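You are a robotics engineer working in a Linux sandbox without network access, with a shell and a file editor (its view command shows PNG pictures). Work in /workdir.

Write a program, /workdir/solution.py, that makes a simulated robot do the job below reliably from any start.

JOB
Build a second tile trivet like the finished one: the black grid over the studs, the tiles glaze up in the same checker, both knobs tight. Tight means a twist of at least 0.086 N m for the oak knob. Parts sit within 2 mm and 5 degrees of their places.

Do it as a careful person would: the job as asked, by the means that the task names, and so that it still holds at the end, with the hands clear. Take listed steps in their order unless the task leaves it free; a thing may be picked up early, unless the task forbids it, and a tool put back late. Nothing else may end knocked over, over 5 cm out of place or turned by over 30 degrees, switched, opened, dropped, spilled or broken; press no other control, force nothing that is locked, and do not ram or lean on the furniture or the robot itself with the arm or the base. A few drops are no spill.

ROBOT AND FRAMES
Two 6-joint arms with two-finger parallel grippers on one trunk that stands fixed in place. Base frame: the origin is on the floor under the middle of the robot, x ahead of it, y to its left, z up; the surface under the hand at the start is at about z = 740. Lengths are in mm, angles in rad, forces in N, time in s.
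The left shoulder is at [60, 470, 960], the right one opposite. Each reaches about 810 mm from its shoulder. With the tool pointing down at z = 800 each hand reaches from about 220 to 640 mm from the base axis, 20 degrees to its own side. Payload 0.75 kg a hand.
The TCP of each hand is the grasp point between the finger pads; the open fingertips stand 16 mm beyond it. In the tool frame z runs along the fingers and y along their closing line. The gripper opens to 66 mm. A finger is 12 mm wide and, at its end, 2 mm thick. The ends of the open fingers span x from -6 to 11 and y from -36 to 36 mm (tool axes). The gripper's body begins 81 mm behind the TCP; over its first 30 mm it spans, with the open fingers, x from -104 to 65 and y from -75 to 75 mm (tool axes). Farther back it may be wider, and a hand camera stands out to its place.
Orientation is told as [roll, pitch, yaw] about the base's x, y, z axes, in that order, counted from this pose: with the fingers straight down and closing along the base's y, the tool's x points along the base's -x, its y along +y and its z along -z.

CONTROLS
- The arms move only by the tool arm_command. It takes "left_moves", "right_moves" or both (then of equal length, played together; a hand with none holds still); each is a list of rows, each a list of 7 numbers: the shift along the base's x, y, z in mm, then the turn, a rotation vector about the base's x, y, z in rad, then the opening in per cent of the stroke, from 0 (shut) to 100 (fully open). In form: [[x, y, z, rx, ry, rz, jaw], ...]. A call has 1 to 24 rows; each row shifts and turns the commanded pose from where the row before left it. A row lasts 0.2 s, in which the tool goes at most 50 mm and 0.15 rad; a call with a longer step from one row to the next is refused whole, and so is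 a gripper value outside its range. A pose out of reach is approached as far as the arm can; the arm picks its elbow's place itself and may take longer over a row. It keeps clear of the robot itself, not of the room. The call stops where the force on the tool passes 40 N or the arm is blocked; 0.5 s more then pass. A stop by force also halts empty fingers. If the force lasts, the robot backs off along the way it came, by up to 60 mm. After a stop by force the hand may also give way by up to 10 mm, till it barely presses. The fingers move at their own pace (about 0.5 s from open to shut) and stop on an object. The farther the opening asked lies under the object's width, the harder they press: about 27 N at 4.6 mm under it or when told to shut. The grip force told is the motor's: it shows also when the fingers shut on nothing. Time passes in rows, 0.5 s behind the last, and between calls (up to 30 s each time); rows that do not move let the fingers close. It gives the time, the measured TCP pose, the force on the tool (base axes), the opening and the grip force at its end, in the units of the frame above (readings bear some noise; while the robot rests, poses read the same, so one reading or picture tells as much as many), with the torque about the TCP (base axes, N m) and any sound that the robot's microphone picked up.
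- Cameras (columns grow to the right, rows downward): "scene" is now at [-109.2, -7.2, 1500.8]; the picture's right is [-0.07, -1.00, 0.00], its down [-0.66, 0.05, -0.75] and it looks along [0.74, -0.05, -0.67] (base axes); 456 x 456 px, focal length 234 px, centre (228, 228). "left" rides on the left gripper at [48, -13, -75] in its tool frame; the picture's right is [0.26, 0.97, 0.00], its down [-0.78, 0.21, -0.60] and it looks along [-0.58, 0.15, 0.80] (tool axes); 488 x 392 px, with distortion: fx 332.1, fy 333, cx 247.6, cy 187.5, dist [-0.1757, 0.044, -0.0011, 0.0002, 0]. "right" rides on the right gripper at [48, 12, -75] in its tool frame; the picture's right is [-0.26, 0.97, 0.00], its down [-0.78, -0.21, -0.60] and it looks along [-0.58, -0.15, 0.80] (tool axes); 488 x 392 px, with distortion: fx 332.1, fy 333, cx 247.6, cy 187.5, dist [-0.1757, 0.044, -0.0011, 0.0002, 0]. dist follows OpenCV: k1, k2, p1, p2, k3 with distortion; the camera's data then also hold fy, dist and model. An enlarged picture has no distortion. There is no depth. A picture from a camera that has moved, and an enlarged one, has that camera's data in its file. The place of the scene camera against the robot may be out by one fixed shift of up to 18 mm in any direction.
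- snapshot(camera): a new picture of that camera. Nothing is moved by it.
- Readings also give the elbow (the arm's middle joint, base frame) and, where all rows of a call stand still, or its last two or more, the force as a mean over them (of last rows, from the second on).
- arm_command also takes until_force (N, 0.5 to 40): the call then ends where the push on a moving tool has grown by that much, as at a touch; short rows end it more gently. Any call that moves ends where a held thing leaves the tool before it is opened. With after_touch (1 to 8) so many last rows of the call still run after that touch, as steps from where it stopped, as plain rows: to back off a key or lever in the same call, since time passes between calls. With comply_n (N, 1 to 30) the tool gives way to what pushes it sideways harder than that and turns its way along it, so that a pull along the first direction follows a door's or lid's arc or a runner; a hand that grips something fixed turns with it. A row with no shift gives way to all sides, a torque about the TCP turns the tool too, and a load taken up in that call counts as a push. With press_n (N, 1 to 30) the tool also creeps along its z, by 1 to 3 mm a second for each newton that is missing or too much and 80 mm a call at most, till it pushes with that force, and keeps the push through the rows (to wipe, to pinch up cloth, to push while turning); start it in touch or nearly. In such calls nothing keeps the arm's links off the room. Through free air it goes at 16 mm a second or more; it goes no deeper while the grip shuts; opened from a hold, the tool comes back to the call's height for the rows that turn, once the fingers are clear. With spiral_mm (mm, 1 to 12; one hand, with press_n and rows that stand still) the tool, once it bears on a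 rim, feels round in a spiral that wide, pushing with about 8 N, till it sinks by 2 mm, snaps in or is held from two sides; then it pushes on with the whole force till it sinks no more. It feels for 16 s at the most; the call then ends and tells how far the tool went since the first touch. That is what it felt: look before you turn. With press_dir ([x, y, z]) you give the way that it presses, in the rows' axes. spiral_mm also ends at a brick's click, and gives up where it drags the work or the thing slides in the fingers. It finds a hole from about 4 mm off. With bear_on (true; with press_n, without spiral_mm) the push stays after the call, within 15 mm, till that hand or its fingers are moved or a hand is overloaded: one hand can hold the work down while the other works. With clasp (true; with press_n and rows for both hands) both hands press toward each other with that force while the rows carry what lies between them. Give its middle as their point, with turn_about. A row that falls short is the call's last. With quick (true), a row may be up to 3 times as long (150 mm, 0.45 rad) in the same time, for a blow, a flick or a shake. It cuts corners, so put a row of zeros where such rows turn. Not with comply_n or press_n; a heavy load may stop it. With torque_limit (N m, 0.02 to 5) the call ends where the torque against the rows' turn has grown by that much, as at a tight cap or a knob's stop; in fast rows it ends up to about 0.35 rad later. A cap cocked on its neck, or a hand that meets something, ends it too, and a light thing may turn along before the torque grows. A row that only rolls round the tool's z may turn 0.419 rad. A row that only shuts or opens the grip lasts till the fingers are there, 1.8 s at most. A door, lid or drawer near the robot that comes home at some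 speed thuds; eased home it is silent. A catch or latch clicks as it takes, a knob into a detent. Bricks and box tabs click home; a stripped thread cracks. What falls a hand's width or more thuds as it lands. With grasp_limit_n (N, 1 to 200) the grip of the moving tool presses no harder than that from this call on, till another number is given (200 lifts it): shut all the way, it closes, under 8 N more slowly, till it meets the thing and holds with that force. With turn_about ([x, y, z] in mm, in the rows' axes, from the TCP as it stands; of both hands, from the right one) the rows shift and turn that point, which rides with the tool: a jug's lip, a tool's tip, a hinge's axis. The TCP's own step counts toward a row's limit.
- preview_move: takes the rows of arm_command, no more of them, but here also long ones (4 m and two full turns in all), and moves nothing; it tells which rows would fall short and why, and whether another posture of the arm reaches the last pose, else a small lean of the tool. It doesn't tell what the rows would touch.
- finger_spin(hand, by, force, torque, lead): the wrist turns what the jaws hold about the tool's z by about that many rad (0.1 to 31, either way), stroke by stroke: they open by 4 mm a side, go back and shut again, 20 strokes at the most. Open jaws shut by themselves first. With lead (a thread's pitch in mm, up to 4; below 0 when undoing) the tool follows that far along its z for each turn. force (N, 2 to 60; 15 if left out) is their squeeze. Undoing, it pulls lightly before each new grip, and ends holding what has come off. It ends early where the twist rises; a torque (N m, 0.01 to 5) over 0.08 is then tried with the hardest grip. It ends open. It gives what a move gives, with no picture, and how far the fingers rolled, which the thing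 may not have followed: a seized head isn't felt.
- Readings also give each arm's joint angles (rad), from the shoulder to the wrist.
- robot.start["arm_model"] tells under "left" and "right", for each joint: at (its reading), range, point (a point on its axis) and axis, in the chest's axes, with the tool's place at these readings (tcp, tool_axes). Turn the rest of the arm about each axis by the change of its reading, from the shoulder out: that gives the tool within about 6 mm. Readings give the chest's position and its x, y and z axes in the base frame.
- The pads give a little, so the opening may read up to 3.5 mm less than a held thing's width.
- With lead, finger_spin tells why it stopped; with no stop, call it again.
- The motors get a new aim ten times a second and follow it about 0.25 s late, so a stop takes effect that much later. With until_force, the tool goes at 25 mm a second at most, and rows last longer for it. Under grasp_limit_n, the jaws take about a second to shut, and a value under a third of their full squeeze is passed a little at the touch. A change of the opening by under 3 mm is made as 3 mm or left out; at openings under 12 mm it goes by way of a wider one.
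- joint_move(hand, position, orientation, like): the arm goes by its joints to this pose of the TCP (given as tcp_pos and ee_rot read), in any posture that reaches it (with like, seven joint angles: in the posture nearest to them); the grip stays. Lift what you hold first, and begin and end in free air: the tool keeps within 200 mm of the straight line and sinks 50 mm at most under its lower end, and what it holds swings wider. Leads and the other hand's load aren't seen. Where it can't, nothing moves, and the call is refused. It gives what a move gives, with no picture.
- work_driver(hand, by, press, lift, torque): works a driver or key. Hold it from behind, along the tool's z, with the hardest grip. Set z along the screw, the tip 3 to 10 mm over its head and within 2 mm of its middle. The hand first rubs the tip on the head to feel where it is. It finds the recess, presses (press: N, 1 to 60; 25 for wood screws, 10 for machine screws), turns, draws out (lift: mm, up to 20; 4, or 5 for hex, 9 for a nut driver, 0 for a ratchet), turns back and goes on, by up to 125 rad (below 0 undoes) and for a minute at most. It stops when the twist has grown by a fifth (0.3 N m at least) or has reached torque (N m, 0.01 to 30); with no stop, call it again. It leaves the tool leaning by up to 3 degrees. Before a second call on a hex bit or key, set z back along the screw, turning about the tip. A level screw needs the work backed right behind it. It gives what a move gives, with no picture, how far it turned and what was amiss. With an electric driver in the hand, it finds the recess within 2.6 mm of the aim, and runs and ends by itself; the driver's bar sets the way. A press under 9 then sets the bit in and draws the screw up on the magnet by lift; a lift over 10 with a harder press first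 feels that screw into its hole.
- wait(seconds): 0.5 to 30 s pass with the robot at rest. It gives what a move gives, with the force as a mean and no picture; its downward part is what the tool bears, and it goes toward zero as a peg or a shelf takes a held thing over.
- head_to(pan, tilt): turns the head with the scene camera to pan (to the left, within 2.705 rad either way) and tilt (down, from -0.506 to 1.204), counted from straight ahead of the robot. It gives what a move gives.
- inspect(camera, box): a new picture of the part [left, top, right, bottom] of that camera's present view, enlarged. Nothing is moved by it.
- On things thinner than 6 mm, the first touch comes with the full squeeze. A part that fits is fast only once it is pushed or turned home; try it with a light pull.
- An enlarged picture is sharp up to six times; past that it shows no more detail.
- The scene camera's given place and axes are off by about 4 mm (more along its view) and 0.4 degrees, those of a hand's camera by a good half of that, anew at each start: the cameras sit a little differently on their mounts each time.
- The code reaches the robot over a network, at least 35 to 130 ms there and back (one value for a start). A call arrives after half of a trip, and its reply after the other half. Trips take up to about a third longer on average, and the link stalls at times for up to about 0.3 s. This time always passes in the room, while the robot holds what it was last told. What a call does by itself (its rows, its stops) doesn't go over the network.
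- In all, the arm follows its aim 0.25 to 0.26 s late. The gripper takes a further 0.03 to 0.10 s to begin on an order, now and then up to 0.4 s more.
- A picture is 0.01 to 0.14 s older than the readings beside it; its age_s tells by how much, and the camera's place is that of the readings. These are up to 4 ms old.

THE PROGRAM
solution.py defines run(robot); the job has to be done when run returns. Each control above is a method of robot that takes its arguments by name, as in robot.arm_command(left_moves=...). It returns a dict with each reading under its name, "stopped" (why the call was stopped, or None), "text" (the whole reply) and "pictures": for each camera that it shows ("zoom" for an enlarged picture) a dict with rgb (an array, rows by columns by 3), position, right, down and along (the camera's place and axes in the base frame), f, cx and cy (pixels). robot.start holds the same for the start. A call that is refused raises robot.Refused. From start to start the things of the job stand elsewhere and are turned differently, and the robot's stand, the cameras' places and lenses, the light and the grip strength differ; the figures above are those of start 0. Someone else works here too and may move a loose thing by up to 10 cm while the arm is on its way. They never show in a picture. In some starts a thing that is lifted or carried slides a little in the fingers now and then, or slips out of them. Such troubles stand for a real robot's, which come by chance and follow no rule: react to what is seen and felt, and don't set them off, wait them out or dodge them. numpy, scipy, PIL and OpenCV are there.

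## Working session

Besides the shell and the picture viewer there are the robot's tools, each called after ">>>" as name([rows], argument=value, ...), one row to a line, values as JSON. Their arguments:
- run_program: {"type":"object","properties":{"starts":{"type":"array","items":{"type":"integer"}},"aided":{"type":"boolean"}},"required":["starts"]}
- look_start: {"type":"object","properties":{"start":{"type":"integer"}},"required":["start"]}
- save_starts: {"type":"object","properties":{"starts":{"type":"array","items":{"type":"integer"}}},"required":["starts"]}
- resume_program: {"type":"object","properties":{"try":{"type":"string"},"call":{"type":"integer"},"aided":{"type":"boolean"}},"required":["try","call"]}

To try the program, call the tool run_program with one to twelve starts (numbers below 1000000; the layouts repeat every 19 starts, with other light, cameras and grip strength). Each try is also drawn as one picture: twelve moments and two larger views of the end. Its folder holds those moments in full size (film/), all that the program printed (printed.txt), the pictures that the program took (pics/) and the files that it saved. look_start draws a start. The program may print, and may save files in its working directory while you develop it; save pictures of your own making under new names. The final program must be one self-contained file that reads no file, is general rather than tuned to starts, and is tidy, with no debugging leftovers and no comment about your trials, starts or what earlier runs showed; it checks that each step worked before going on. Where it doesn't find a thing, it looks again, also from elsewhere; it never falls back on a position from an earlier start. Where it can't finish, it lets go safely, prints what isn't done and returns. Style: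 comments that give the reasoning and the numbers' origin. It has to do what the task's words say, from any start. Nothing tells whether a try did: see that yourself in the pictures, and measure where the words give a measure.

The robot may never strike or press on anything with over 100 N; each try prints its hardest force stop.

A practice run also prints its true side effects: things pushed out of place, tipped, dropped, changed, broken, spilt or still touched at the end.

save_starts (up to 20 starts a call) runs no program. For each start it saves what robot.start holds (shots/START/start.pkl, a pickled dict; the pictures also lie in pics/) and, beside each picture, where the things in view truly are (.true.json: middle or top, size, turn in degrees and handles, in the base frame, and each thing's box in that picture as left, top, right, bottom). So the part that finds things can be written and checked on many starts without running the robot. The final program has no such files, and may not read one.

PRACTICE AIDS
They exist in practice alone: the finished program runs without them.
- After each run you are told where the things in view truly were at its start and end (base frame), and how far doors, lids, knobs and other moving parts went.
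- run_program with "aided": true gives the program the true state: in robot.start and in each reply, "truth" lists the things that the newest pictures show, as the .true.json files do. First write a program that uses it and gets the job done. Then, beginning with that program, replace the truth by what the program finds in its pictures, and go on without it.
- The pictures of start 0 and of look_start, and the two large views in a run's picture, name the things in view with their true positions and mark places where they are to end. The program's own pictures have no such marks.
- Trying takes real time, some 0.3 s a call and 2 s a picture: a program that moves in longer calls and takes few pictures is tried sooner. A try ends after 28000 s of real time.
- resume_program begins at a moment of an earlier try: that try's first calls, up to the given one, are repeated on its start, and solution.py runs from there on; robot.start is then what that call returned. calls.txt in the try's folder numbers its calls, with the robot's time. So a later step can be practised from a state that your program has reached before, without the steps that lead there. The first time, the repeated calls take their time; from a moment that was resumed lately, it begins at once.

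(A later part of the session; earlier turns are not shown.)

```bash
cd /workdir; cat dev/h_job.py | sed -n 1,520p
```

```text
# ---------------------------------------------------------------- the job

CRUISE = TABLE + 115     # height of an empty hand's TCP on its way; the tallest thing in reach has 66 mm
STUDS = (-STUD_X, STUD_X)
# The job asks for 0.086 N m. The wrist's friction adds up to 0.12 to one reading and about 0.04 to a mean.
TIGHT, SLIPPING = 0.22, 0.14      # enough as one reading; enough as a mean, where a weak grip slips on the knob
Stock = namedtuple('Stock', 'survey plinth loose')      # the plinth's pose is in the head camera's frame


def on_seat(seat, T, period, shift, turn):
    """Whether a part at T, which looks the same after each turn by period, lies on a seat within these bounds."""
    local = inv(seat) @ T
    return max(norm(local[:2, 3]), local[2, 3], -local[2, 3] / 2) < shift and max(tilt_of(local), abs(wrap(yaw_of(local), period))) < turn


def close_to(point, parts, reach):
    return any(norm(point - middle_of(part)) < reach for part in parts)


class Job:
    def __init__(self, robot):
        self.robot, self.belief = robot, Belief()
        self.arms = [Arm(robot, self.belief, side) for side in ('left', 'right')]
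        self.head = Head(robot, self.belief)
        self.plinth, self.grid, self.pin, self.piece = (Body(self.belief, np.eye(4), np.ones(6), None, shape)
                                                        for shape in (PLINTH_SHAPE, GRID_SHAPE, STUD_SHAPE, None))
        self.survey, self.before = None, None        # the latest survey, and the last before any tile was moved
        self.rack = None                             # the grid's pose when it was first seen
        self.pattern, self.model = None, None        # each pocket's colour, and the finished trivet's pose
        self.loose, self.sighted = [], []            # the parts still to be built in, and all hints at such parts
        self.doubted, self.searched = [], []         # where a grasp failed; where a hand has searched, and from where
        self.calibrated, self.held, self.drags = set(), None, 0
        self.bare, self.filled, self.tight = set(), set(), set()      # pockets whose floor shows; pockets done; studs done

    # ---- what is where

    @property
    def grid_on(self):
        return self.grid.parent is self.plinth

    def seat(self, pocket):
        return pocket_pose(self.grid.pose, pocket)

    def stud(self, x):
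        """Where a knob ends up on the stud at x."""
        return self.plinth.pose @ pose((x, 0, PLINTH_TOP + GRID_TOP))

    def fitted(self):
        """The plinth, the grid and the parts that are built in."""
        return ([self.plinth, self.grid]
                + [Sighting(TILE_SHAPES[self.pattern[pocket]], self.seat(pocket), 1) for pocket in self.filled]
                + [Sighting(KNOB_SHAPE, self.stud(x), 1) for x in self.tight])

    def obstacles(self):
        return self.fitted() + self.loose + [Sighting(STUD_SHAPE, self.stud(x), 1) for x in STUDS]

    def around(self, T):
        """The things that may hide, or be in the way of, a tile or knob at T."""
        return self.fitted()[:2] + [other for other in self.fitted()[2:] + self.loose
                                    if 12 < norm(other.pose[:3, 3] - T[:3, 3]) < 250]

    def set_filled(self, pockets):
        self.filled = set(pockets)
        self.grid.shape = grid_shape(POCKETS - self.filled)

    def find(self, body, guesses, view, others=()):
        """Start a plate anew from the first of the guesses (pose, sigmas) that the head's picture bears out."""
        def misfit(guess):
            body.put(*guess)
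            return 0.05 * guess[1][2] ** 0.5 - body.fit(view, self.head.camera, others)[2]
        # Both ends of a plate look alike; they keep their names, so that pockets and studs do.
        guesses = [(T @ spun(np.pi * (T[:3, 0] @ body.pose[:3, 0] < 0)), sigmas) for T, sigmas in guesses]
        guess = cheapest(guesses, misfit)[1]
        if guess is not None:
            body.put(*guess)
        if guess is None or not body.see(view, self.head.camera, others):
            raise Trouble('the plinth or the grid is not to be seen')

    def read_model(self, survey, grids):
        """Read the checker off the finished trivet. Once ours is full too, ours is the nearer one."""
        for T in sorted(grids, key=lambda T: -T[0, 3]):
            seen = {pocket: survey.colour_at(pocket_pose(T, pocket), PLINTH_TOP + 8, 6) for pocket in POCKETS}
            for colours in (('green', 'cream'), ('cream', 'green')):
                pattern = {pocket: colours[sum(pocket) % 2] for pocket in POCKETS}
                if len(seen.items() & pattern.items()) >= 7:
                    self.pattern, self.model = pattern, T
                    return
        if self.pattern is None:
            raise Trouble('the finished trivet is not to be seen')

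    def find_plates(self, survey):
        if self.grid_on:
            self.plinth.loosen(lying(3, 0.03, 0, 0))
            if self.grid.see(survey.view, self.head.camera, self.fitted()):
                return
        grids, plinths = survey.grids(), survey.plinths()[:1]
        if plinths:
            self.find(self.plinth, [(T, lying(6, 0.05)) for T in plinths], survey.view)
        self.read_model(survey, grids)
        grids = [T for T in grids if norm(T[:3, 3] - self.model[:3, 3]) > 60][:1]
        # The grid lies on its rails or on the plinth, unless it has slipped or hangs on the studs.
        self.find(self.grid, [(raised(T, height), sigmas) for T in grids for height, sigmas in
                              ((RAILS, lying(6, 0.05, 0.7)), (5, lying(10, 0.05, 5, 0.1)), (30, lying(10, 0.05, 6, 0.1)))],
                  survey.view, self.fitted()[2:])
        if self.rack is None:
            self.rack = self.grid.pose
        if not plinths:
            below = flat_pose(*self.grid.position[:2], TABLE, yaw_of(self.grid.pose))
            self.find(self.plinth, [(below, lying(3, 0.03)), (below, lying(15, 0.15))], survey.view, [self.grid])
        self.check_grid()

    def check_grid(self):
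        """If the grid lies over the studs, it moves with the plinth from now on."""
        seat = raised(self.plinth.pose, PLINTH_TOP)
        if on_seat(seat, self.grid.pose, np.pi, 5.0, 0.04):
            self.plinth.put(self.plinth.pose, lying(1, 0.01))
            self.grid.put(seat, lying(0.4, 0.003, 0.1, 0.001), self.plinth)
        return self.grid_on

    def take_stock(self):
        for arm in self.arms:
            arm.park()
        survey = self.head.survey()
        if self.survey is None:      # the head camera is up to 18 mm off, till a part of known size places it
            for T in survey.plinths()[:1]:
                self.find(self.plinth, [(T, lying(6, 0.05))], survey.view)
            survey = Survey(survey.view, self.head.camera)
        self.survey = survey
        self.find_plates(survey)
        taken = [(self.model, 45), (self.plinth.pose, 10)]
        self.loose = survey.tiles(taken) + survey.knobs(taken)
        self.sighted = self.loose + [part for part in self.sighted if not close_to(middle_of(part), self.loose, 30)]
        if self.grid_on:
            self.check_pockets(survey)
            self.before = self.before or Stock(survey, inv(self.head.camera.pose) @ self.plinth.pose, list(self.loose))

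    def plinth_corners(self):
        return apply(self.plinth.pose, np.vstack(PLINTH_SHAPE.corners) * (1.2, 1.2, 2))

    def check_tile(self, view, camera, pocket):
        """Whether a tile lies flat in this pocket, and the support for that."""
        seat = self.seat(pocket)
        seen = try_pose(view, camera.pose, TILE_SHAPES[self.pattern[pocket]], seat, lying(2.5, 0.04, 1.5, 0.08), self.around(seat))
        # A seated tile is seen within 1.4 mm and 0.06 rad; one edge left on the pocket's wall tilts it by 0.14 rad.
        return seen.support > 0.81 and on_seat(seat, seen.pose, QUARTER, 2.2, 0.07), seen.support

    def confirm_tile(self, pocket):
        """Seen from one side only, a tile that fell with an edge on its pocket's wall can pass for seated.

        So a hand looks from other sides, till two of its looks agree.
        """
        verdicts = []
        while max(verdicts.count(True), verdicts.count(False)) < 2:
            arm, view = self.look_at(self.seat(pocket)[:3, 3], 160)
            verdicts.append(view is not None and self.check_tile(view, arm.camera, pocket)[0])
        return verdicts[-1]

    def check_pockets(self, survey):
        """See which pockets hold the right tile. Where something lies over one, it counts as it did before."""
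        shown = {pocket: survey.colour_at(self.seat(pocket), TILE_TOP, 6) for pocket in POCKETS}
        if set(shown.values()) != {'oak'}:
            view = self.head.look(self.plinth_corners(), 1400)
            self.see_plate(self.head, view, self.grid)
            for pocket in sorted(POCKETS):
                seated, support = self.check_tile(view, self.head.camera, pocket)
                if seated and shown[pocket] == self.pattern[pocket]:
                    if pocket not in self.filled and self.confirm_tile(pocket):
                        self.set_filled(self.filled | {pocket})
                elif (support > 0.85 and not seated) or (support < 0.5 and shown[pocket] == 'oak'):
                    self.set_filled(self.filled - {pocket})
        self.bare = {pocket for pocket in POCKETS - self.filled if shown[pocket] == 'oak'}

    def sure(self, part):
        """Whether the head's word for a loose part will do. Specks on the table can pass for cream up to 0.75."""
        middle = middle_of(part)
        return (part.support > (0.66 if part.shape is TILE_SHAPES['green'] else 0.8) and tilt_of(part.pose) < 0.1
                and plate_gap(self.plinth.pose, middle) > 35 and all(norm(middle - point) > 20 for point in self.doubted))

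    def likely_places(self, shapes):
        """Where parts of these shapes may be, each with a guess at how unlikely that is."""
        places = [(1 - part.support, middle_of(part)) for part in self.sighted if part.shape in shapes]
        if KNOB_SHAPE in shapes:     # by now the tiles cover the plinth, so oak on the trivet may be a knob too
            places += [(0.1, point) for point in self.survey.oak(35, 0.45, [(self.model, 45)])]
        shift = self.head.camera.pose @ self.before.plinth @ inv(self.plinth.pose)
        # A part that slipped lies near where it was held last; where one lay before, there is likely nothing now.
        return places + [(0.15 + norm(point - self.piece.position) / 1500 + 0.4 * close_to(point, self.before.loose, 25), point)
                         for point in self.survey.changes(self.before.survey, shift, self.fitted()[2:] + self.loose)]

    def looks_at(self, point):
        """From where a hand has looked at this point since the last part was taken."""
        return [eye for at, eye in self.searched if norm(at - point) < 20]

    def look_at(self, point, distance):
        """The nearer arm and its picture of a point, taken steeply and from a new side; no picture if out of reach."""
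        arm, eyes = cheapest(self.arms, lambda arm: norm(point - arm.pivots[1]))[1], self.looks_at(point)
        self.use(arm)
        faces = self.face(arm, point, distance, np.arange(-1.5, 1.6, 0.5), lambda T: sum(
            3 * ramp(norm((T @ arm.mount)[:3, 3] - eye), 0.6 * distance, 0) for eye in eyes) - 2 * T[2, 0])
        self.searched.append((point, arm.camera.position))
        view = arm.look() if faces else None
        if view and plate_gap(self.grid.pose, point) < 60:
            self.see_plate(arm, view, self.grid)
        return arm, view

    def look_closer(self, shape, point):
        """Look from a hand for a tile or knob that the head saw at a point; None if no new one is there."""
        arm, view = self.look_at(point, 200)
        if view is None:
            return None
        known, pictures = self.fitted() + self.loose, [self.survey, Colours(view, arm.camera, self.survey.table_near(point))]

        def judge(seen):
            return plausible(seen if shape is KNOB_SHAPE else glazed(seen, pictures, known), known)

        # A part's middle lies up to 30 mm over the table, or up to 50 mm on the trivet.
        middles = [middle for middle in self.survey.along_ray(point, (11, 25, 38, 48))
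                   if middle[2] < TABLE + 30 or plate_gap(self.plinth.pose, middle) < 20]
        seen = best_stance(view, arm.camera.pose, shape, stances_of(shape), middles, known, 7, judge)
        if seen.support < 0.65 or close_to(middle_of(seen), known[2:], 11):
            return None
        self.sighted.append(seen)      # worth another look, if this one doesn't settle it
        return seen if seen.support > 0.82 else None

    def gather(self, shapes, count):
        """Make sure of so many loose parts of these shapes: by the head, else by a hand.

        It stops after five looks in vain; the next call goes on with other places, or from other sides.
        """
        found = [part for part in self.loose if part.shape in shapes and self.sure(part)][:count]
        self.loose = [part for part in self.loose if part.shape not in shapes] + found
        places = self.likely_places(shapes) if len(found) < count else []
        knobs, in_vain = [part for part in self.fitted() if part.shape is KNOB_SHAPE], 0
        while len(found) < count and in_vain < 5:
            _, place = cheapest((place for place in places if not self.survey.lines_up(place[1], found + knobs)),
                                lambda place: place[0] + 0.2 * len(self.looks_at(place[1])))
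            seen = self.look_closer(shapes[0], place[1]) if place else None
            if seen is None:
                in_vain += 1
            else:
                found.append(seen)
                self.loose.append(seen)
        return found

    def see_plate(self, arm, view, plate):
        """Place the plinth or the grid by a hand's picture; if it isn't there, look round its place."""
        others = self.around(raised(plate.pose, -30)) + ([self.piece] if self.piece.parent else [])
        for shift in (0, 5):
            (plate.parent if plate.parent is self.plinth else plate).loosen(lying(shift, shift / 100, 0, 0))
            if plate.see(view, arm.camera, others) or plate.support == OUT_OF_VIEW:
                return
        raise Trouble('the plinth or the grid is not where it was')

    def face(self, arm, point, distance, yaws, toll=lambda T: 0.0):
        """Aim the arm's camera at a point from so far off, if it can. With the fingers down, it looks 36 degrees aslant."""
        def vantage(yaw, tilt):
            T = spun(bearing(point - arm.pivots[1]) + yaw) @ hold_at((0, 0, 0), tilt)
            return pose(T[:3, 3] + point - apply(T @ arm.mount, UP * distance), T[:3, :3])

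        options = [vantage(yaw, tilt) for yaw in yaws for tilt in (-0.4, -0.2, 0.0, 0.2, 0.4)]
        cost, T = cheapest([raised(T, max(0.0, CRUISE - T[2, 3])) for T in options], lambda T: effort(arm, T, OPEN) + toll(T))
        if cost < np.inf:
            arm.jaw = OPEN
            arm.travel(T, CRUISE)
        return cost < np.inf

    def use(self, arm):
        """Clear the other arm away. Before an arm's first work, two looks at the trivet calibrate it."""
        for other in self.arms:
            if other is not arm:
                other.park()
        if arm in self.calibrated:
            return
        plate = self.grid if self.grid_on else self.plinth
        for distance, yaws in ((340, [0.0]), (260, [0.5, -0.5])):
            if self.face(arm, plate.position, distance, yaws):
                self.see_plate(arm, arm.look(calibrate=True), plate)
        self.calibrated.add(arm)

    # ---- taking and leaving things

    def grab(self, arm, body, hold):
        """From above the body: go down, shut the fingers, and check by the opening that they have it."""
        arm.move(raised(body.pose @ hold, 1), 12)
        arm.settle(body.pose @ hold, 1.6, 20, 4)
        arm.grip(0)
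        if abs(arm.width - WIDTHS[body.shape]) > 4:
            raise Trouble('the fingers did not get hold of the part')
        self.held = Plan(0, arm, body, hold, body.pose)
        # The fingers centre and square what they grip; only a miss along their pads stays.
        miss = (inv(body.pose @ hold) @ arm.pose)[:3, 3] * (1, 0, 1)
        body.put(arm.pose @ inv(hold @ pose(miss)), [1.0, 0.4, 1.0, 0.015, 0.03 if body is self.grid else 0.012, 0.015], arm)

    def see_held(self, view):
        """Place the held part in the hand, where it may have slid."""
        arm, body = self.held.arm, self.held.part
        if abs(arm.width - WIDTHS[body.shape]) > 4:
            raise Trouble('the part has slipped out of the fingers')
        # Seen face-on, a part's tilt shows only weakly: it counts as turned only if that fits clearly better.
        body.loosen([0.8, 0.2, 0.8, 0.003, 0.006, 0.003])
        firm, cov = body.fit(view, arm.camera)[2], self.belief.cov.copy()
        if firm < 0.8:
            body.loosen([3, 0.4, 2.5, 0.02, 0.12, 0.02])
            if body.fit(view, arm.camera)[2] < firm + 0.1:
                self.belief.cov = cov
        if not body.see(view, arm.camera, needed=0.45):
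            raise Trouble('the part is not to be seen between the fingers')

    def tool_for(self, T):
        """The tool's pose that brings the held part to T."""
        return T @ inv(self.held.part.local)

    def release(self, room=8.0, back=0.0):
        """Open the fingers by so many mm, lift the hand clear, and stand back by so many mm to look."""
        arm, body = self.held.arm, self.held.part
        arm.grip(min(OPEN, WIDTHS[body.shape] + room))
        body.put(body.pose, [2, 2, 2, 0.03, 0.03, 0.03])
        self.held = None
        arm.arrive(arm.way_through([raised(arm.pose, 28), arm.stood_back(raised(arm.pose, 45), back)], 15))

    def set_down(self, T):
        """Lower the held part till it stands at T, and leave it there."""
        arm = self.held.arm
        arm.move(self.tool_for(raised(T, 6)), 15)
        arm.settle(self.tool_for(raised(T, 4)), 2.0, 20, 3)
        arm.push([self.tool_for(raised(T, -2))], 3)
        self.release(14)

    def approach(self, plan):
        """Go over the part of a plan and look at it from the hand; gives what is seen there."""
        arm, part = plan.arm, plan.part
        self.use(arm)
        arm.jaw = opening_for(part.shape)
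        # From straight above, a part shows no sides and lies at the picture's rim; so the hand stands back.
        arm.travel(arm.stood_back(raised(part.pose @ plan.hold, 70), 35), CRUISE)
        seen = best_stance(arm.look(), arm.camera.pose, part.shape, stances_of(part.shape), [middle_of(part)], self.around(part.pose))
        if seen.support < 0.6 or not upright(seen):
            self.doubted.append(middle_of(part))
            raise Trouble('a part is not where it was')
        self.loose = [other for other in self.loose if norm(middle_of(other) - middle_of(part)) > 12] + [seen]
        return seen

    def take(self, plan):
        """Grip the tile or knob of a plan."""
        arm, part, piece = plan.arm, plan.part, self.piece
        self.use(arm)
        arm.jaw = opening_for(part.shape)
        self.loose = [other for other in self.loose if norm(middle_of(other) - middle_of(part)) > 1]
        piece.shape = part.shape
        piece.put(part.pose, lying(3, 0.04, 2, 0.004 if tilt_of(part.pose) < 0.03 else 0.1))
        way = twist_between(arm.pose, part.pose @ plan.hold)
        if norm(way[:2]) > 60 or norm(way[3:]) > 0.3:
            arm.travel(raised(part.pose @ plan.hold, 70), CRUISE)
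        # The last look is from just over the part, in case it has been moved in the meantime.
        arm.move(raised(part.pose @ plan.hold, 26), 15)
        try:
            if not piece.see(arm.look(), arm.camera, self.around(part.pose)):
                raise Trouble('a part is not where it was')
            self.grab(arm, piece, plan.hold)
        except Trouble:
            self.doubted.append(middle_of(part))
            arm.misses.append(part.pose @ plan.hold)
            raise
        self.sighted, self.searched = [other for other in self.sighted if not close_to(middle_of(other), [part], 25)], []

    def mend_grip(self):
        """The arm comes to rest up to 4 mm too high or too low on a tile. If the camera shows that, grip anew."""
        _, arm, piece, hold, _ = self.held
        for _ in range(3):
            self.see_held(arm.look())
            if abs(arm.position[2] - (piece.pose @ hold)[2, 3]) < 1.6:
                return
            arm.grip(opening_for(piece.shape))
            piece.put(piece.pose, np.ones(6))
            self.held = None
            self.grab(arm, piece, hold)

    def set_aside(self, part):
        """Take a part that has fallen, and stand it on a free spot, as near to upright as one grasp can."""
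        ground = self.survey.ground(self.plinth.pose, self.rack, self.loose)
        plan = plan_turn(self.arms, part, ground, self.obstacles())
        if plan is None:
            raise Trouble('a part lies where no hand gets at it')
        self.take(plan)
        arm = plan.arm
        arm.move(raised(arm.pose, max(25, TABLE + 80 - middle_of(part)[2])), 10)
        # In the hand the part is seen better than where it lay, so its place is chosen anew.
        self.see_held(arm.look())
        cost, (_, goal) = effort_to_leave(arm, inv(self.piece.local), resting_places(arm, part.shape, ground), ground)
        if cost == np.inf:
            raise Trouble('a part can not be set down as it is held')
        T = self.tool_for(raised(goal, 55))
        arm.travel(T, T[2, 3])
        self.see_held(arm.look())
        self.set_down(goal)

    def carry(self, plate, place, height):
        """Carry the held part low, so that it would not fall far, to so high over a place on the plate."""
        T = self.tool_for(raised(plate.pose @ place, height))
        self.held.arm.travel(T, T[2, 3])
        return self.look_over()

    def look_over(self):
        """Place both the held part and the trivet by one picture, so that the arm's errors drop out."""
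        view = self.held.arm.look()
        self.see_held(view)
        self.see_plate(self.held.arm, view, self.grid)
        return view

    def touched(self):
        """The trivet slides at a few newtons, and the grid has some play on the studs."""
        self.plinth.loosen(lying(2, 0.02, 0, 0))
        self.grid.loosen(lying(0.3, 0.002, 0, 0))

    # ---- the plinth

    def plan_drag(self):
        """Where the plinth has to go for the arms to reach all of it from above, and by which way."""
        room = self.survey.room(self.survey.bare, self.plinth.pose, self.loose)
        rim = np.vstack([PLINTH_SHAPE.samples[::3, :3], *PLINTH_SHAPE.corners])
        here = np.r_[self.plinth.position[:2], yaw_of(self.plinth.pose)]
        spots = PLAN[::3, ::3][norm(PLAN[::3, ::3] - here[:2]) < 260]

        def squeeze(x, y, yaw):
            """How much is missing of 10 mm of room all round."""
            return max(0.0, 10 - look_up(room, apply(flat_pose(x, y, TABLE, yaw), rim)).min())

        # Crosswise, each stud is near one arm, and the body can come close to the table's edge.
        _, goal = cheapest(spots, lambda spot: max(norm(spot - arm.pivots[1, :2]) for arm in self.arms)
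                           + 30 * squeeze(*spot, QUARTER))
        turn = wrap(QUARTER - here[2], np.pi)
        if norm(goal - here[:2]) < 20 and abs(turn) < 0.15:
            return None
        options = []
        for yaw in here[2] + np.array([turn, turn - np.copysign(np.pi, turn)]):
            # It turns on the way to some spot that has room for that, and goes straight from there.
            ways = (np.vstack([np.linspace(here, (*spot, yaw), 9), np.linspace((*spot, yaw), (*goal, yaw), 5)[1:]])
                    for spot in spots[::7] if norm(spot - here[:2]) + norm(spot - goal) < norm(goal - here[:2]) + 60)
            toll, way = cheapest(ways, lambda way: np.mean([squeeze(*step) for step in way]) / 2
                                 + norm(np.diff(way[:, :2], axis=0)).sum() / 500)
            poses = [flat_pose(x, y, TABLE, angle) for x, y, angle in way]
            for arm in self.arms:
                for hold in TAB_HOLDS:
                    tools = [T @ hold for T in poses[::2]]
                    cost = toll + 0.3 * abs(yaw - here[2]) + max(effort(arm, T, OPEN) for T in tools)
                    if cost < np.inf and abs(np.diff([arm.posture(T) for T in tools], axis=0)).max() < 2:
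                        options.append(Plan(cost, arm, self.plinth, hold, poses))
        return cheapest(options, lambda plan: plan.cost)[1]

    def drag(self, plan):
        """Draw the plinth over the table by one of its tabs."""
        arm, plinth = plan.arm, self.plinth
        self.use(arm)
        arm.jaw = OPEN
        arm.travel(raised(plinth.pose @ plan.hold, 70), CRUISE)
        self.see_plate(arm, arm.look(), plinth)
        self.grab(arm, plinth, plan.hold)
        self.held = self.held._replace(goal=None)
        arm.push([self.tool_for(raised(T, 2)) for T in plan.goal[1:]], 10)
        arm.settle(self.tool_for(plan.goal[-1]), 3.0, 100, 2)
        self.release(OPEN)

    # ---- the grid

    def lay_grid(self):
        grid, plinth = self.grid, self.plinth
        plan = plan_carry(self.arms, [Sighting(GRID_SHAPE, grid.pose, 1)], GRID_HOLDS,
                          raised(plinth.pose, PLINTH_TOP), self.loose)
        if plan is None:
            raise Trouble('no arm reaches both the grid and the plinth')
        arm, hold, seat = plan.arm, inv(grid.pose) @ plan.part.pose @ plan.hold, inv(plinth.pose) @ plan.goal
        seat = seat @ inv(plan.part.pose) @ grid.pose
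        self.use(arm)
        arm.jaw = opening_for(GRID_SHAPE)
        arm.travel(raised(grid.pose @ hold, 90), CRUISE)
        self.see_plate(arm, arm.look(), grid)
        arm.move(raised(grid.pose @ hold, 25), 15)
        self.see_plate(arm, arm.look(), grid)
        self.grab(arm, grid, hold)
        arm.move(raised(arm.pose, 30), 8)
        T = self.tool_for(raised(plinth.pose @ seat, STUD + 18))
        arm.travel(T, T[2, 3])
        self.see_from_head(arm)
        self.held = self.held._replace(goal=None)
        if any(self.thread_grid(seat) for _ in range(3)):
            self.swing_grid(seat)
        self.release(14)

    def see_from_head(self, arm):
        """The held grid hides the plinth from the hand; the head sees both in one picture."""
        self.see_held(arm.look())
        view = self.head.look(self.plinth_corners(), 1400)
        into = inv(self.head.camera.pose) @ arm.pose
        view.cover(apply(into, [(x, y, z) for x in (-104, 70) for y in (-75, 75) for z in (-60, -240)]), 4)
        view.cover(apply(into, [(x, y, z) for x in (-25, 25) for y in (-30, 30) for z in (0, -60)]), 4)
        self.plinth.loosen(lying(0.5, 0.003, 0, 0))
        self.grid.see(view, self.head.camera)
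        self.see_plate(self.head, view, self.plinth)

    def thread_grid(self, seat):
        """One attempt to lower the held grid over the studs; tells whether at least one of them went in."""
        arm = self.held.arm

        def over(height):
            return self.tool_for(raised(self.plinth.pose @ seat, height))

        arm.move(over(STUD + 5), 6)
        self.see_from_head(arm)
        arm.settle(over(STUD + 3), 0.9, STUD_X)
        arm.push([over(STUD - 6)], 2)
        if arm.position[2] > over(STUD - 3.5)[2, 3]:
            arm.send([np.zeros(6)] * 2, press_n=5, spiral_mm=4, press_dir=[0, 0, -1])
        self.touched()
        return arm.position[2] < over(STUD - 2.5)[2, 3]

    def swing_grid(self, seat):
        """Let go of the grid, and nudge it to either side with the open fingers in its pockets.

        The holes have half a mm of play, so often just one has its stud. The grid then swings round that
        stud, which takes the other hole over the other stud, and drops by its own weight.
        """
```

```bash
cd /workdir; cat dev/h_job.py | sed -n 520,790p
```

```text
        """
        arm, T = self.held.arm, self.plinth.pose @ seat
        arm.grip(WIDTHS[GRID_SHAPE] + 8)
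        middle = self.tool_for(raised(T, 7))
        fingers = apply(inv(T) @ middle, np.vstack([finger_section(arm.jaw, 1, back) for back in (0, 8)]))[:, 1]
        shifts = (POCKET / 2 + 5 - fingers.max(), -POCKET / 2 - 5 - fingers.min(), 0)
        arm.push([middle] + [nudged(middle, np.r_[T[:3, 1] * shift, 0, 0, 0]) for shift in shifts], 2)

    # ---- the tiles and the knobs

    def plan_fetch(self, parts, holds, goal):
        """Where no arm reaches both a part and its goal, the other arm hands it on by setting it down on a tile."""
        shape, obstacles = parts[0].shape, self.obstacles()
        plan = plan_carry(self.arms, parts, holds, goal, obstacles)
        if plan is not None and plan.cost < 3.5:
            return plan
        tops = [raised(self.seat(pocket), TILE_TOP) for pocket in self.filled]
        relays = [(plan_carry([giver], parts, KNOB_HOLDS if shape is KNOB_SHAPE else holds, top, obstacles),
                   plan_carry([taker], [Sighting(shape, top, 1)], holds, goal, []))
                  for top in tops for giver, taker in (self.arms, self.arms[::-1])]
        cost, relay = cheapest(relays, lambda pair: pair[0].cost + pair[1].cost if all(pair) else np.inf)
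        return relay[0] if cost < (plan.cost if plan else np.inf) else plan

    def fetch(self, parts, holds, plate, place):
        """Take one of these parts so that it can go to a place on the plate; gives that place, turned to suit."""
        def plan_for(parts):
            plan = self.plan_fetch(parts, holds, plate.pose @ place)
            if plan is None:
                raise Trouble('a part is out of reach')
            return plan

        for _ in range(3):
            plan = plan_for([self.approach(plan_for(parts))])
            goal = inv(plate.pose) @ plan.goal
            self.take(plan)
            if holds is TILE_HOLDS:
                self.mend_grip()
            plan.arm.move(raised(plan.arm.pose, 30), 10)
            if norm(goal[:3, 3] - place[:3, 3]) < 6:
                return goal
            self.carry(plate, goal, 35)
            self.set_down(plate.pose @ goal)
            parts = [Sighting(self.piece.shape, self.piece.pose, 1)]
            self.loose += parts
        raise Trouble('a part could not be handed on')

    def fill_pockets(self):
        """Clear away the topmost tile that has fallen astray; if there is none, set tile after tile."""
        tiles = self.gather([TILE_SHAPES['cream'], TILE_SHAPES['green']], len(POCKETS - self.filled))
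        # On its board, a tile's middle is 16 mm over the table.
        strays = [tile for tile in tiles if not upright(tile) or middle_of(tile)[2] > TABLE + 25
                  or plate_gap(self.plinth.pose, middle_of(tile)) < 15]
        if strays:
            return self.set_aside(max(strays, key=lambda tile: middle_of(tile)[2]))
        while self.filled != POCKETS:
            self.set_tile(*self.next_tile())

    def next_tile(self):
        """Which pocket to fill next, and the tiles to choose from."""
        for pocket in sorted(self.bare, key=lambda pocket: norm(self.seat(pocket)[:3, 3] - self.arms[0].pivots[1])):
            parts = [part for part in self.loose if part.shape is TILE_SHAPES[self.pattern[pocket]]]
            if parts and self.plan_fetch(parts, TILE_HOLDS, self.seat(pocket)):
                return pocket, parts
        raise Trouble('no tile for a free pocket is in view and in reach')

    def slide_in(self, seat):
        """One attempt to set the held tile into a pocket (its seat in the grid's frame); tells whether it sank.

        The pocket has about 1 mm of play, less than the hand's own scatter. So the tile is dipped in by one
        corner, 5 mm short of the pocket's corner each way, till its side corners bear on the grid. Under that
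        light push it slides on till both walls stop it; then it is square, and is levelled and pressed home.
        """
        arm = self.held.arm

        def stage(*place):
            return self.tool_for(dipped(arm, self.grid.pose @ seat, *place))

        arm.move(raised(arm.pose, max(0.0, stage(0, GRID_TOP + 8)[2, 3] - arm.position[2])), 5)
        arm.move(stage(-5, GRID_TOP + 10), 12)
        self.look_over()
        arm.settle(stage(-5, GRID_TOP + 3.5), 1.3)
        way = arm.way_through([stage(-5, GRID_TOP - 4), stage(2, GRID_TOP - 5), stage(0, -3, 0)], 2)
        self.held = self.held._replace(goal=None)
        arm.follow(way)
        self.touched()
        self.look_over()
        return (inv(self.grid.pose @ seat) @ self.piece.pose)[2, 3] < GRID_TOP - 2

    def set_tile(self, pocket, parts):
        seat = self.fetch(parts, TILE_HOLDS, self.grid, pocket_pose(np.eye(4), pocket))
        arm = self.held.arm
        self.carry(self.grid, seat, 40)
        any(self.slide_in(seat) for _ in range(3))
        self.release(back=70)
        self.bare.remove(pocket)
        self.set_filled(self.filled | {pocket})
        view = arm.look()
        self.see_plate(arm, view, self.grid)
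        if not self.check_tile(view, arm.camera, pocket)[0]:
            self.set_filled(self.filled - {pocket})
            raise Trouble('a tile does not lie flat in its pocket')

    def thread_knob(self, seat, shift):
        """One attempt to push the held knob onto its stud; tells whether it sank by the 6 mm of plain bore."""
        arm = self.held.arm

        def over(height):
            return self.tool_for(self.plinth.pose @ seat @ pose(shift + UP * height))

        arm.move(over(STUD_END + 6), 12)
        self.look_over()
        arm.settle(over(STUD_END + 3), 0.6, 0)
        arm.push([over(0)], 2)
        self.touched()
        self.look_over()
        return (inv(self.plinth.pose @ seat) @ self.piece.pose)[2, 3] < STUD_END - 3

    def regrip(self, T):
        """Open, roll back, and shut on the knob at T again. A few mm off, the fingers find its middle by themselves."""
        arm = self.held.arm
        arm.grip(opening_for(KNOB_SHAPE) - 3)
        arm.roll(-1.6 - arm.wrist)
        goal = T @ SPINNING_HOLD
        goal = pose(goal[:3, 3], rot(UP * (yaw_of(arm.pose) - yaw_of(goal))) @ goal[:3, :3])
        miss = twist_between(arm.pose, goal)
        if norm(miss[:3]) > 3.5 or norm(miss[3:]) > 0.07:
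            arm.settle(goal, 1.5, 0, 2)
            arm.relax()
        arm.grip(0)
        if abs(arm.width - WIDTHS[KNOB_SHAPE]) > 5:
            raise Trouble('a knob has come off its stud')

    def is_tight(self):
        """Turn the held knob on in small steps, and tell whether it has taken the twist asked for."""
        arm, twists = self.held.arm, []
        for _ in range(8):      # against a seated knob, each such step adds up to 0.2 N m
            arm.roll(0.04)
            twists.append(arm.twist())
            if abs(arm.width - WIDTHS[KNOB_SHAPE]) > 4:
                return False
            if twists[-1] > TIGHT:
                return True
        return np.mean(twists[1:]) > SLIPPING

    def tighten(self, x):
        """Screw the held knob down, stroke by stroke, till it is tight."""
        arm, turned = self.held.arm, 0.0
        self.held = self.held._replace(goal=None)
        height = (inv(self.stud(x)) @ self.piece.pose)[2, 3].clip(0, STUD_END - 6)
        arm.relax()
        askew = twist_between(self.piece.local, inv(SPINNING_HOLD))
        if norm(askew[:2]) > 3 or norm(askew[3:5]) > 0.07:       # it has slid in the fingers
            self.regrip(raised(self.stud(x), height))
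        for _ in range(24):      # the thread has a pitch of 1 mm and takes about 35 rad, or 11 strokes
            start = arm.wrist
            if (arm.roll(min(3.3, 2.8 - start), torque_limit=0.12) or arm.twist() > 0.13) and self.is_tight():
                return
            turned += arm.wrist - start
            self.regrip(raised(self.stud(x), max(0.0, height - turned / (2 * np.pi))))
        raise Trouble('a knob does not get tight')

    def put_on(self, knobs, x):
        """Fetch one of the knobs and push it onto the stud at x."""
        seat = self.fetch(knobs, [SPINNING_HOLD], self.plinth, inv(self.plinth.pose) @ self.stud(x))
        view = self.carry(self.plinth, seat, 45)
        # The grid has play on the studs, so the stud itself has to be seen.
        self.pin.put(self.stud(x), np.full(6, 1e-3), self.plinth)
        self.pin.see(view, self.held.arm.camera, [self.piece])
        if not any(self.thread_knob(seat, 1.5 * shift) for shift in [0 * UP] + SIDES):
            raise Trouble('a knob does not go onto its stud')

    def screw_knob(self):
        """Finish a knob that is on its stud already, or else screw on the next; one that has fallen is stood up first."""
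        studs = [x for x in STUDS if x not in self.tight]
        knobs = self.gather([KNOB_SHAPE], len(studs))
        standing = [knob for knob in knobs if tilt_of(knob.pose) < 0.2]
        begun = [(x, knob) for x in studs for knob in standing if norm(knob.pose[:2, 3] - self.stud(x)[:2, 3]) < 7]
        fallen = [knob for knob in knobs if tilt_of(knob.pose) >= 0.2]
        if begun:
            x, knob = begun[0]
            plan = plan_carry(self.arms, [knob], [SPINNING_HOLD], knob.pose, [])
            if plan is None:
                raise Trouble('a stud is out of reach')
            self.take(plan)
        elif fallen:
            return self.set_aside(fallen[0])
        elif standing:
            x = studs[0]
            self.put_on(standing, x)
        else:
            raise Trouble('a knob is not to be seen')
        arm = self.held.arm
        self.tighten(x)
        self.touched()
        self.release(14, back=50)
        view = arm.look()
        self.see_plate(arm, view, self.grid)
        seen = try_pose(view, arm.camera.pose, KNOB_SHAPE, self.stud(x), lying(1.5, 0.01, 3, 0.01), self.around(self.stud(x)))
        if seen.support < 0.55 or (inv(self.stud(x)) @ seen.pose)[2, 3] > 3:
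            raise Trouble('a knob is not down on the grid')
        self.tight.add(x)

    # ---- all of it

    def undone(self):
        """What is left to do, in words."""
        tiles, knobs = len(POCKETS - self.filled), len(STUDS) - len(self.tight)
        return ', '.join(words for words, left in (('the grid is not over the studs', not self.grid_on),
                                                   (f'{tiles} of the tiles not set', tiles),
                                                   (f'{knobs} of the knobs not tight', knobs)) if left)

    def work(self):
        """Look over the table and do the next stage of the job. Tells whether all was found done."""
        self.take_stock()
        if self.filled and not self.grid_on:
            raise Trouble('the grid does not lie flat round the tiles')
        if not self.grid_on:
            plan = self.plan_drag() if self.drags < 3 else None
            if plan:
                self.drags += 1
                self.drag(plan)
            else:
                self.lay_grid()
        elif self.filled != POCKETS:
            self.fill_pockets()
        elif len(self.tight) < len(STUDS):
            self.screw_knob()
        else:
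            return True
        return False

    def let_go(self):
        """After a step that failed: put back what is still held, unless it has met the trivet, and open the hands."""
        try:
            if self.held:
                arm, body, home = self.held.arm, self.held.part, self.held.goal
                arm.relax()
                if home is None or abs(arm.width - WIDTHS[body.shape]) > 4:
                    self.release()
                else:
                    arm.travel(self.tool_for(raised(home, 30)), self.tool_for(raised(body.pose, TABLE + 60 - body.position[2]))[2, 3])
                    self.set_down(home)
        except Exception as trouble:
            print('Letting go where the hand is:', trouble)
        if self.held:
            self.held.part.put(self.held.part.pose, np.ones(6))
            self.held = None
        for arm in self.arms:
            if arm.jaw == 0:
                arm.grip(min(OPEN, arm.width + 10))


def run(robot):
    job, history = Job(robot), []
    # It gives up once a dozen rounds have ended with the same things left to do.
    while history.count(job.undone()) < 12:
        try:
            if job.work():
                return
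        except Exception as trouble:      # whatever it was, the hands are freed and the table is looked over anew
            print('Starting over from a new look:', trouble)
            job.let_go()
        history.append(job.undone())
    for arm in job.arms:
        arm.park()
    print('Not done:', job.undone() or 'the last check of the trivet')
```

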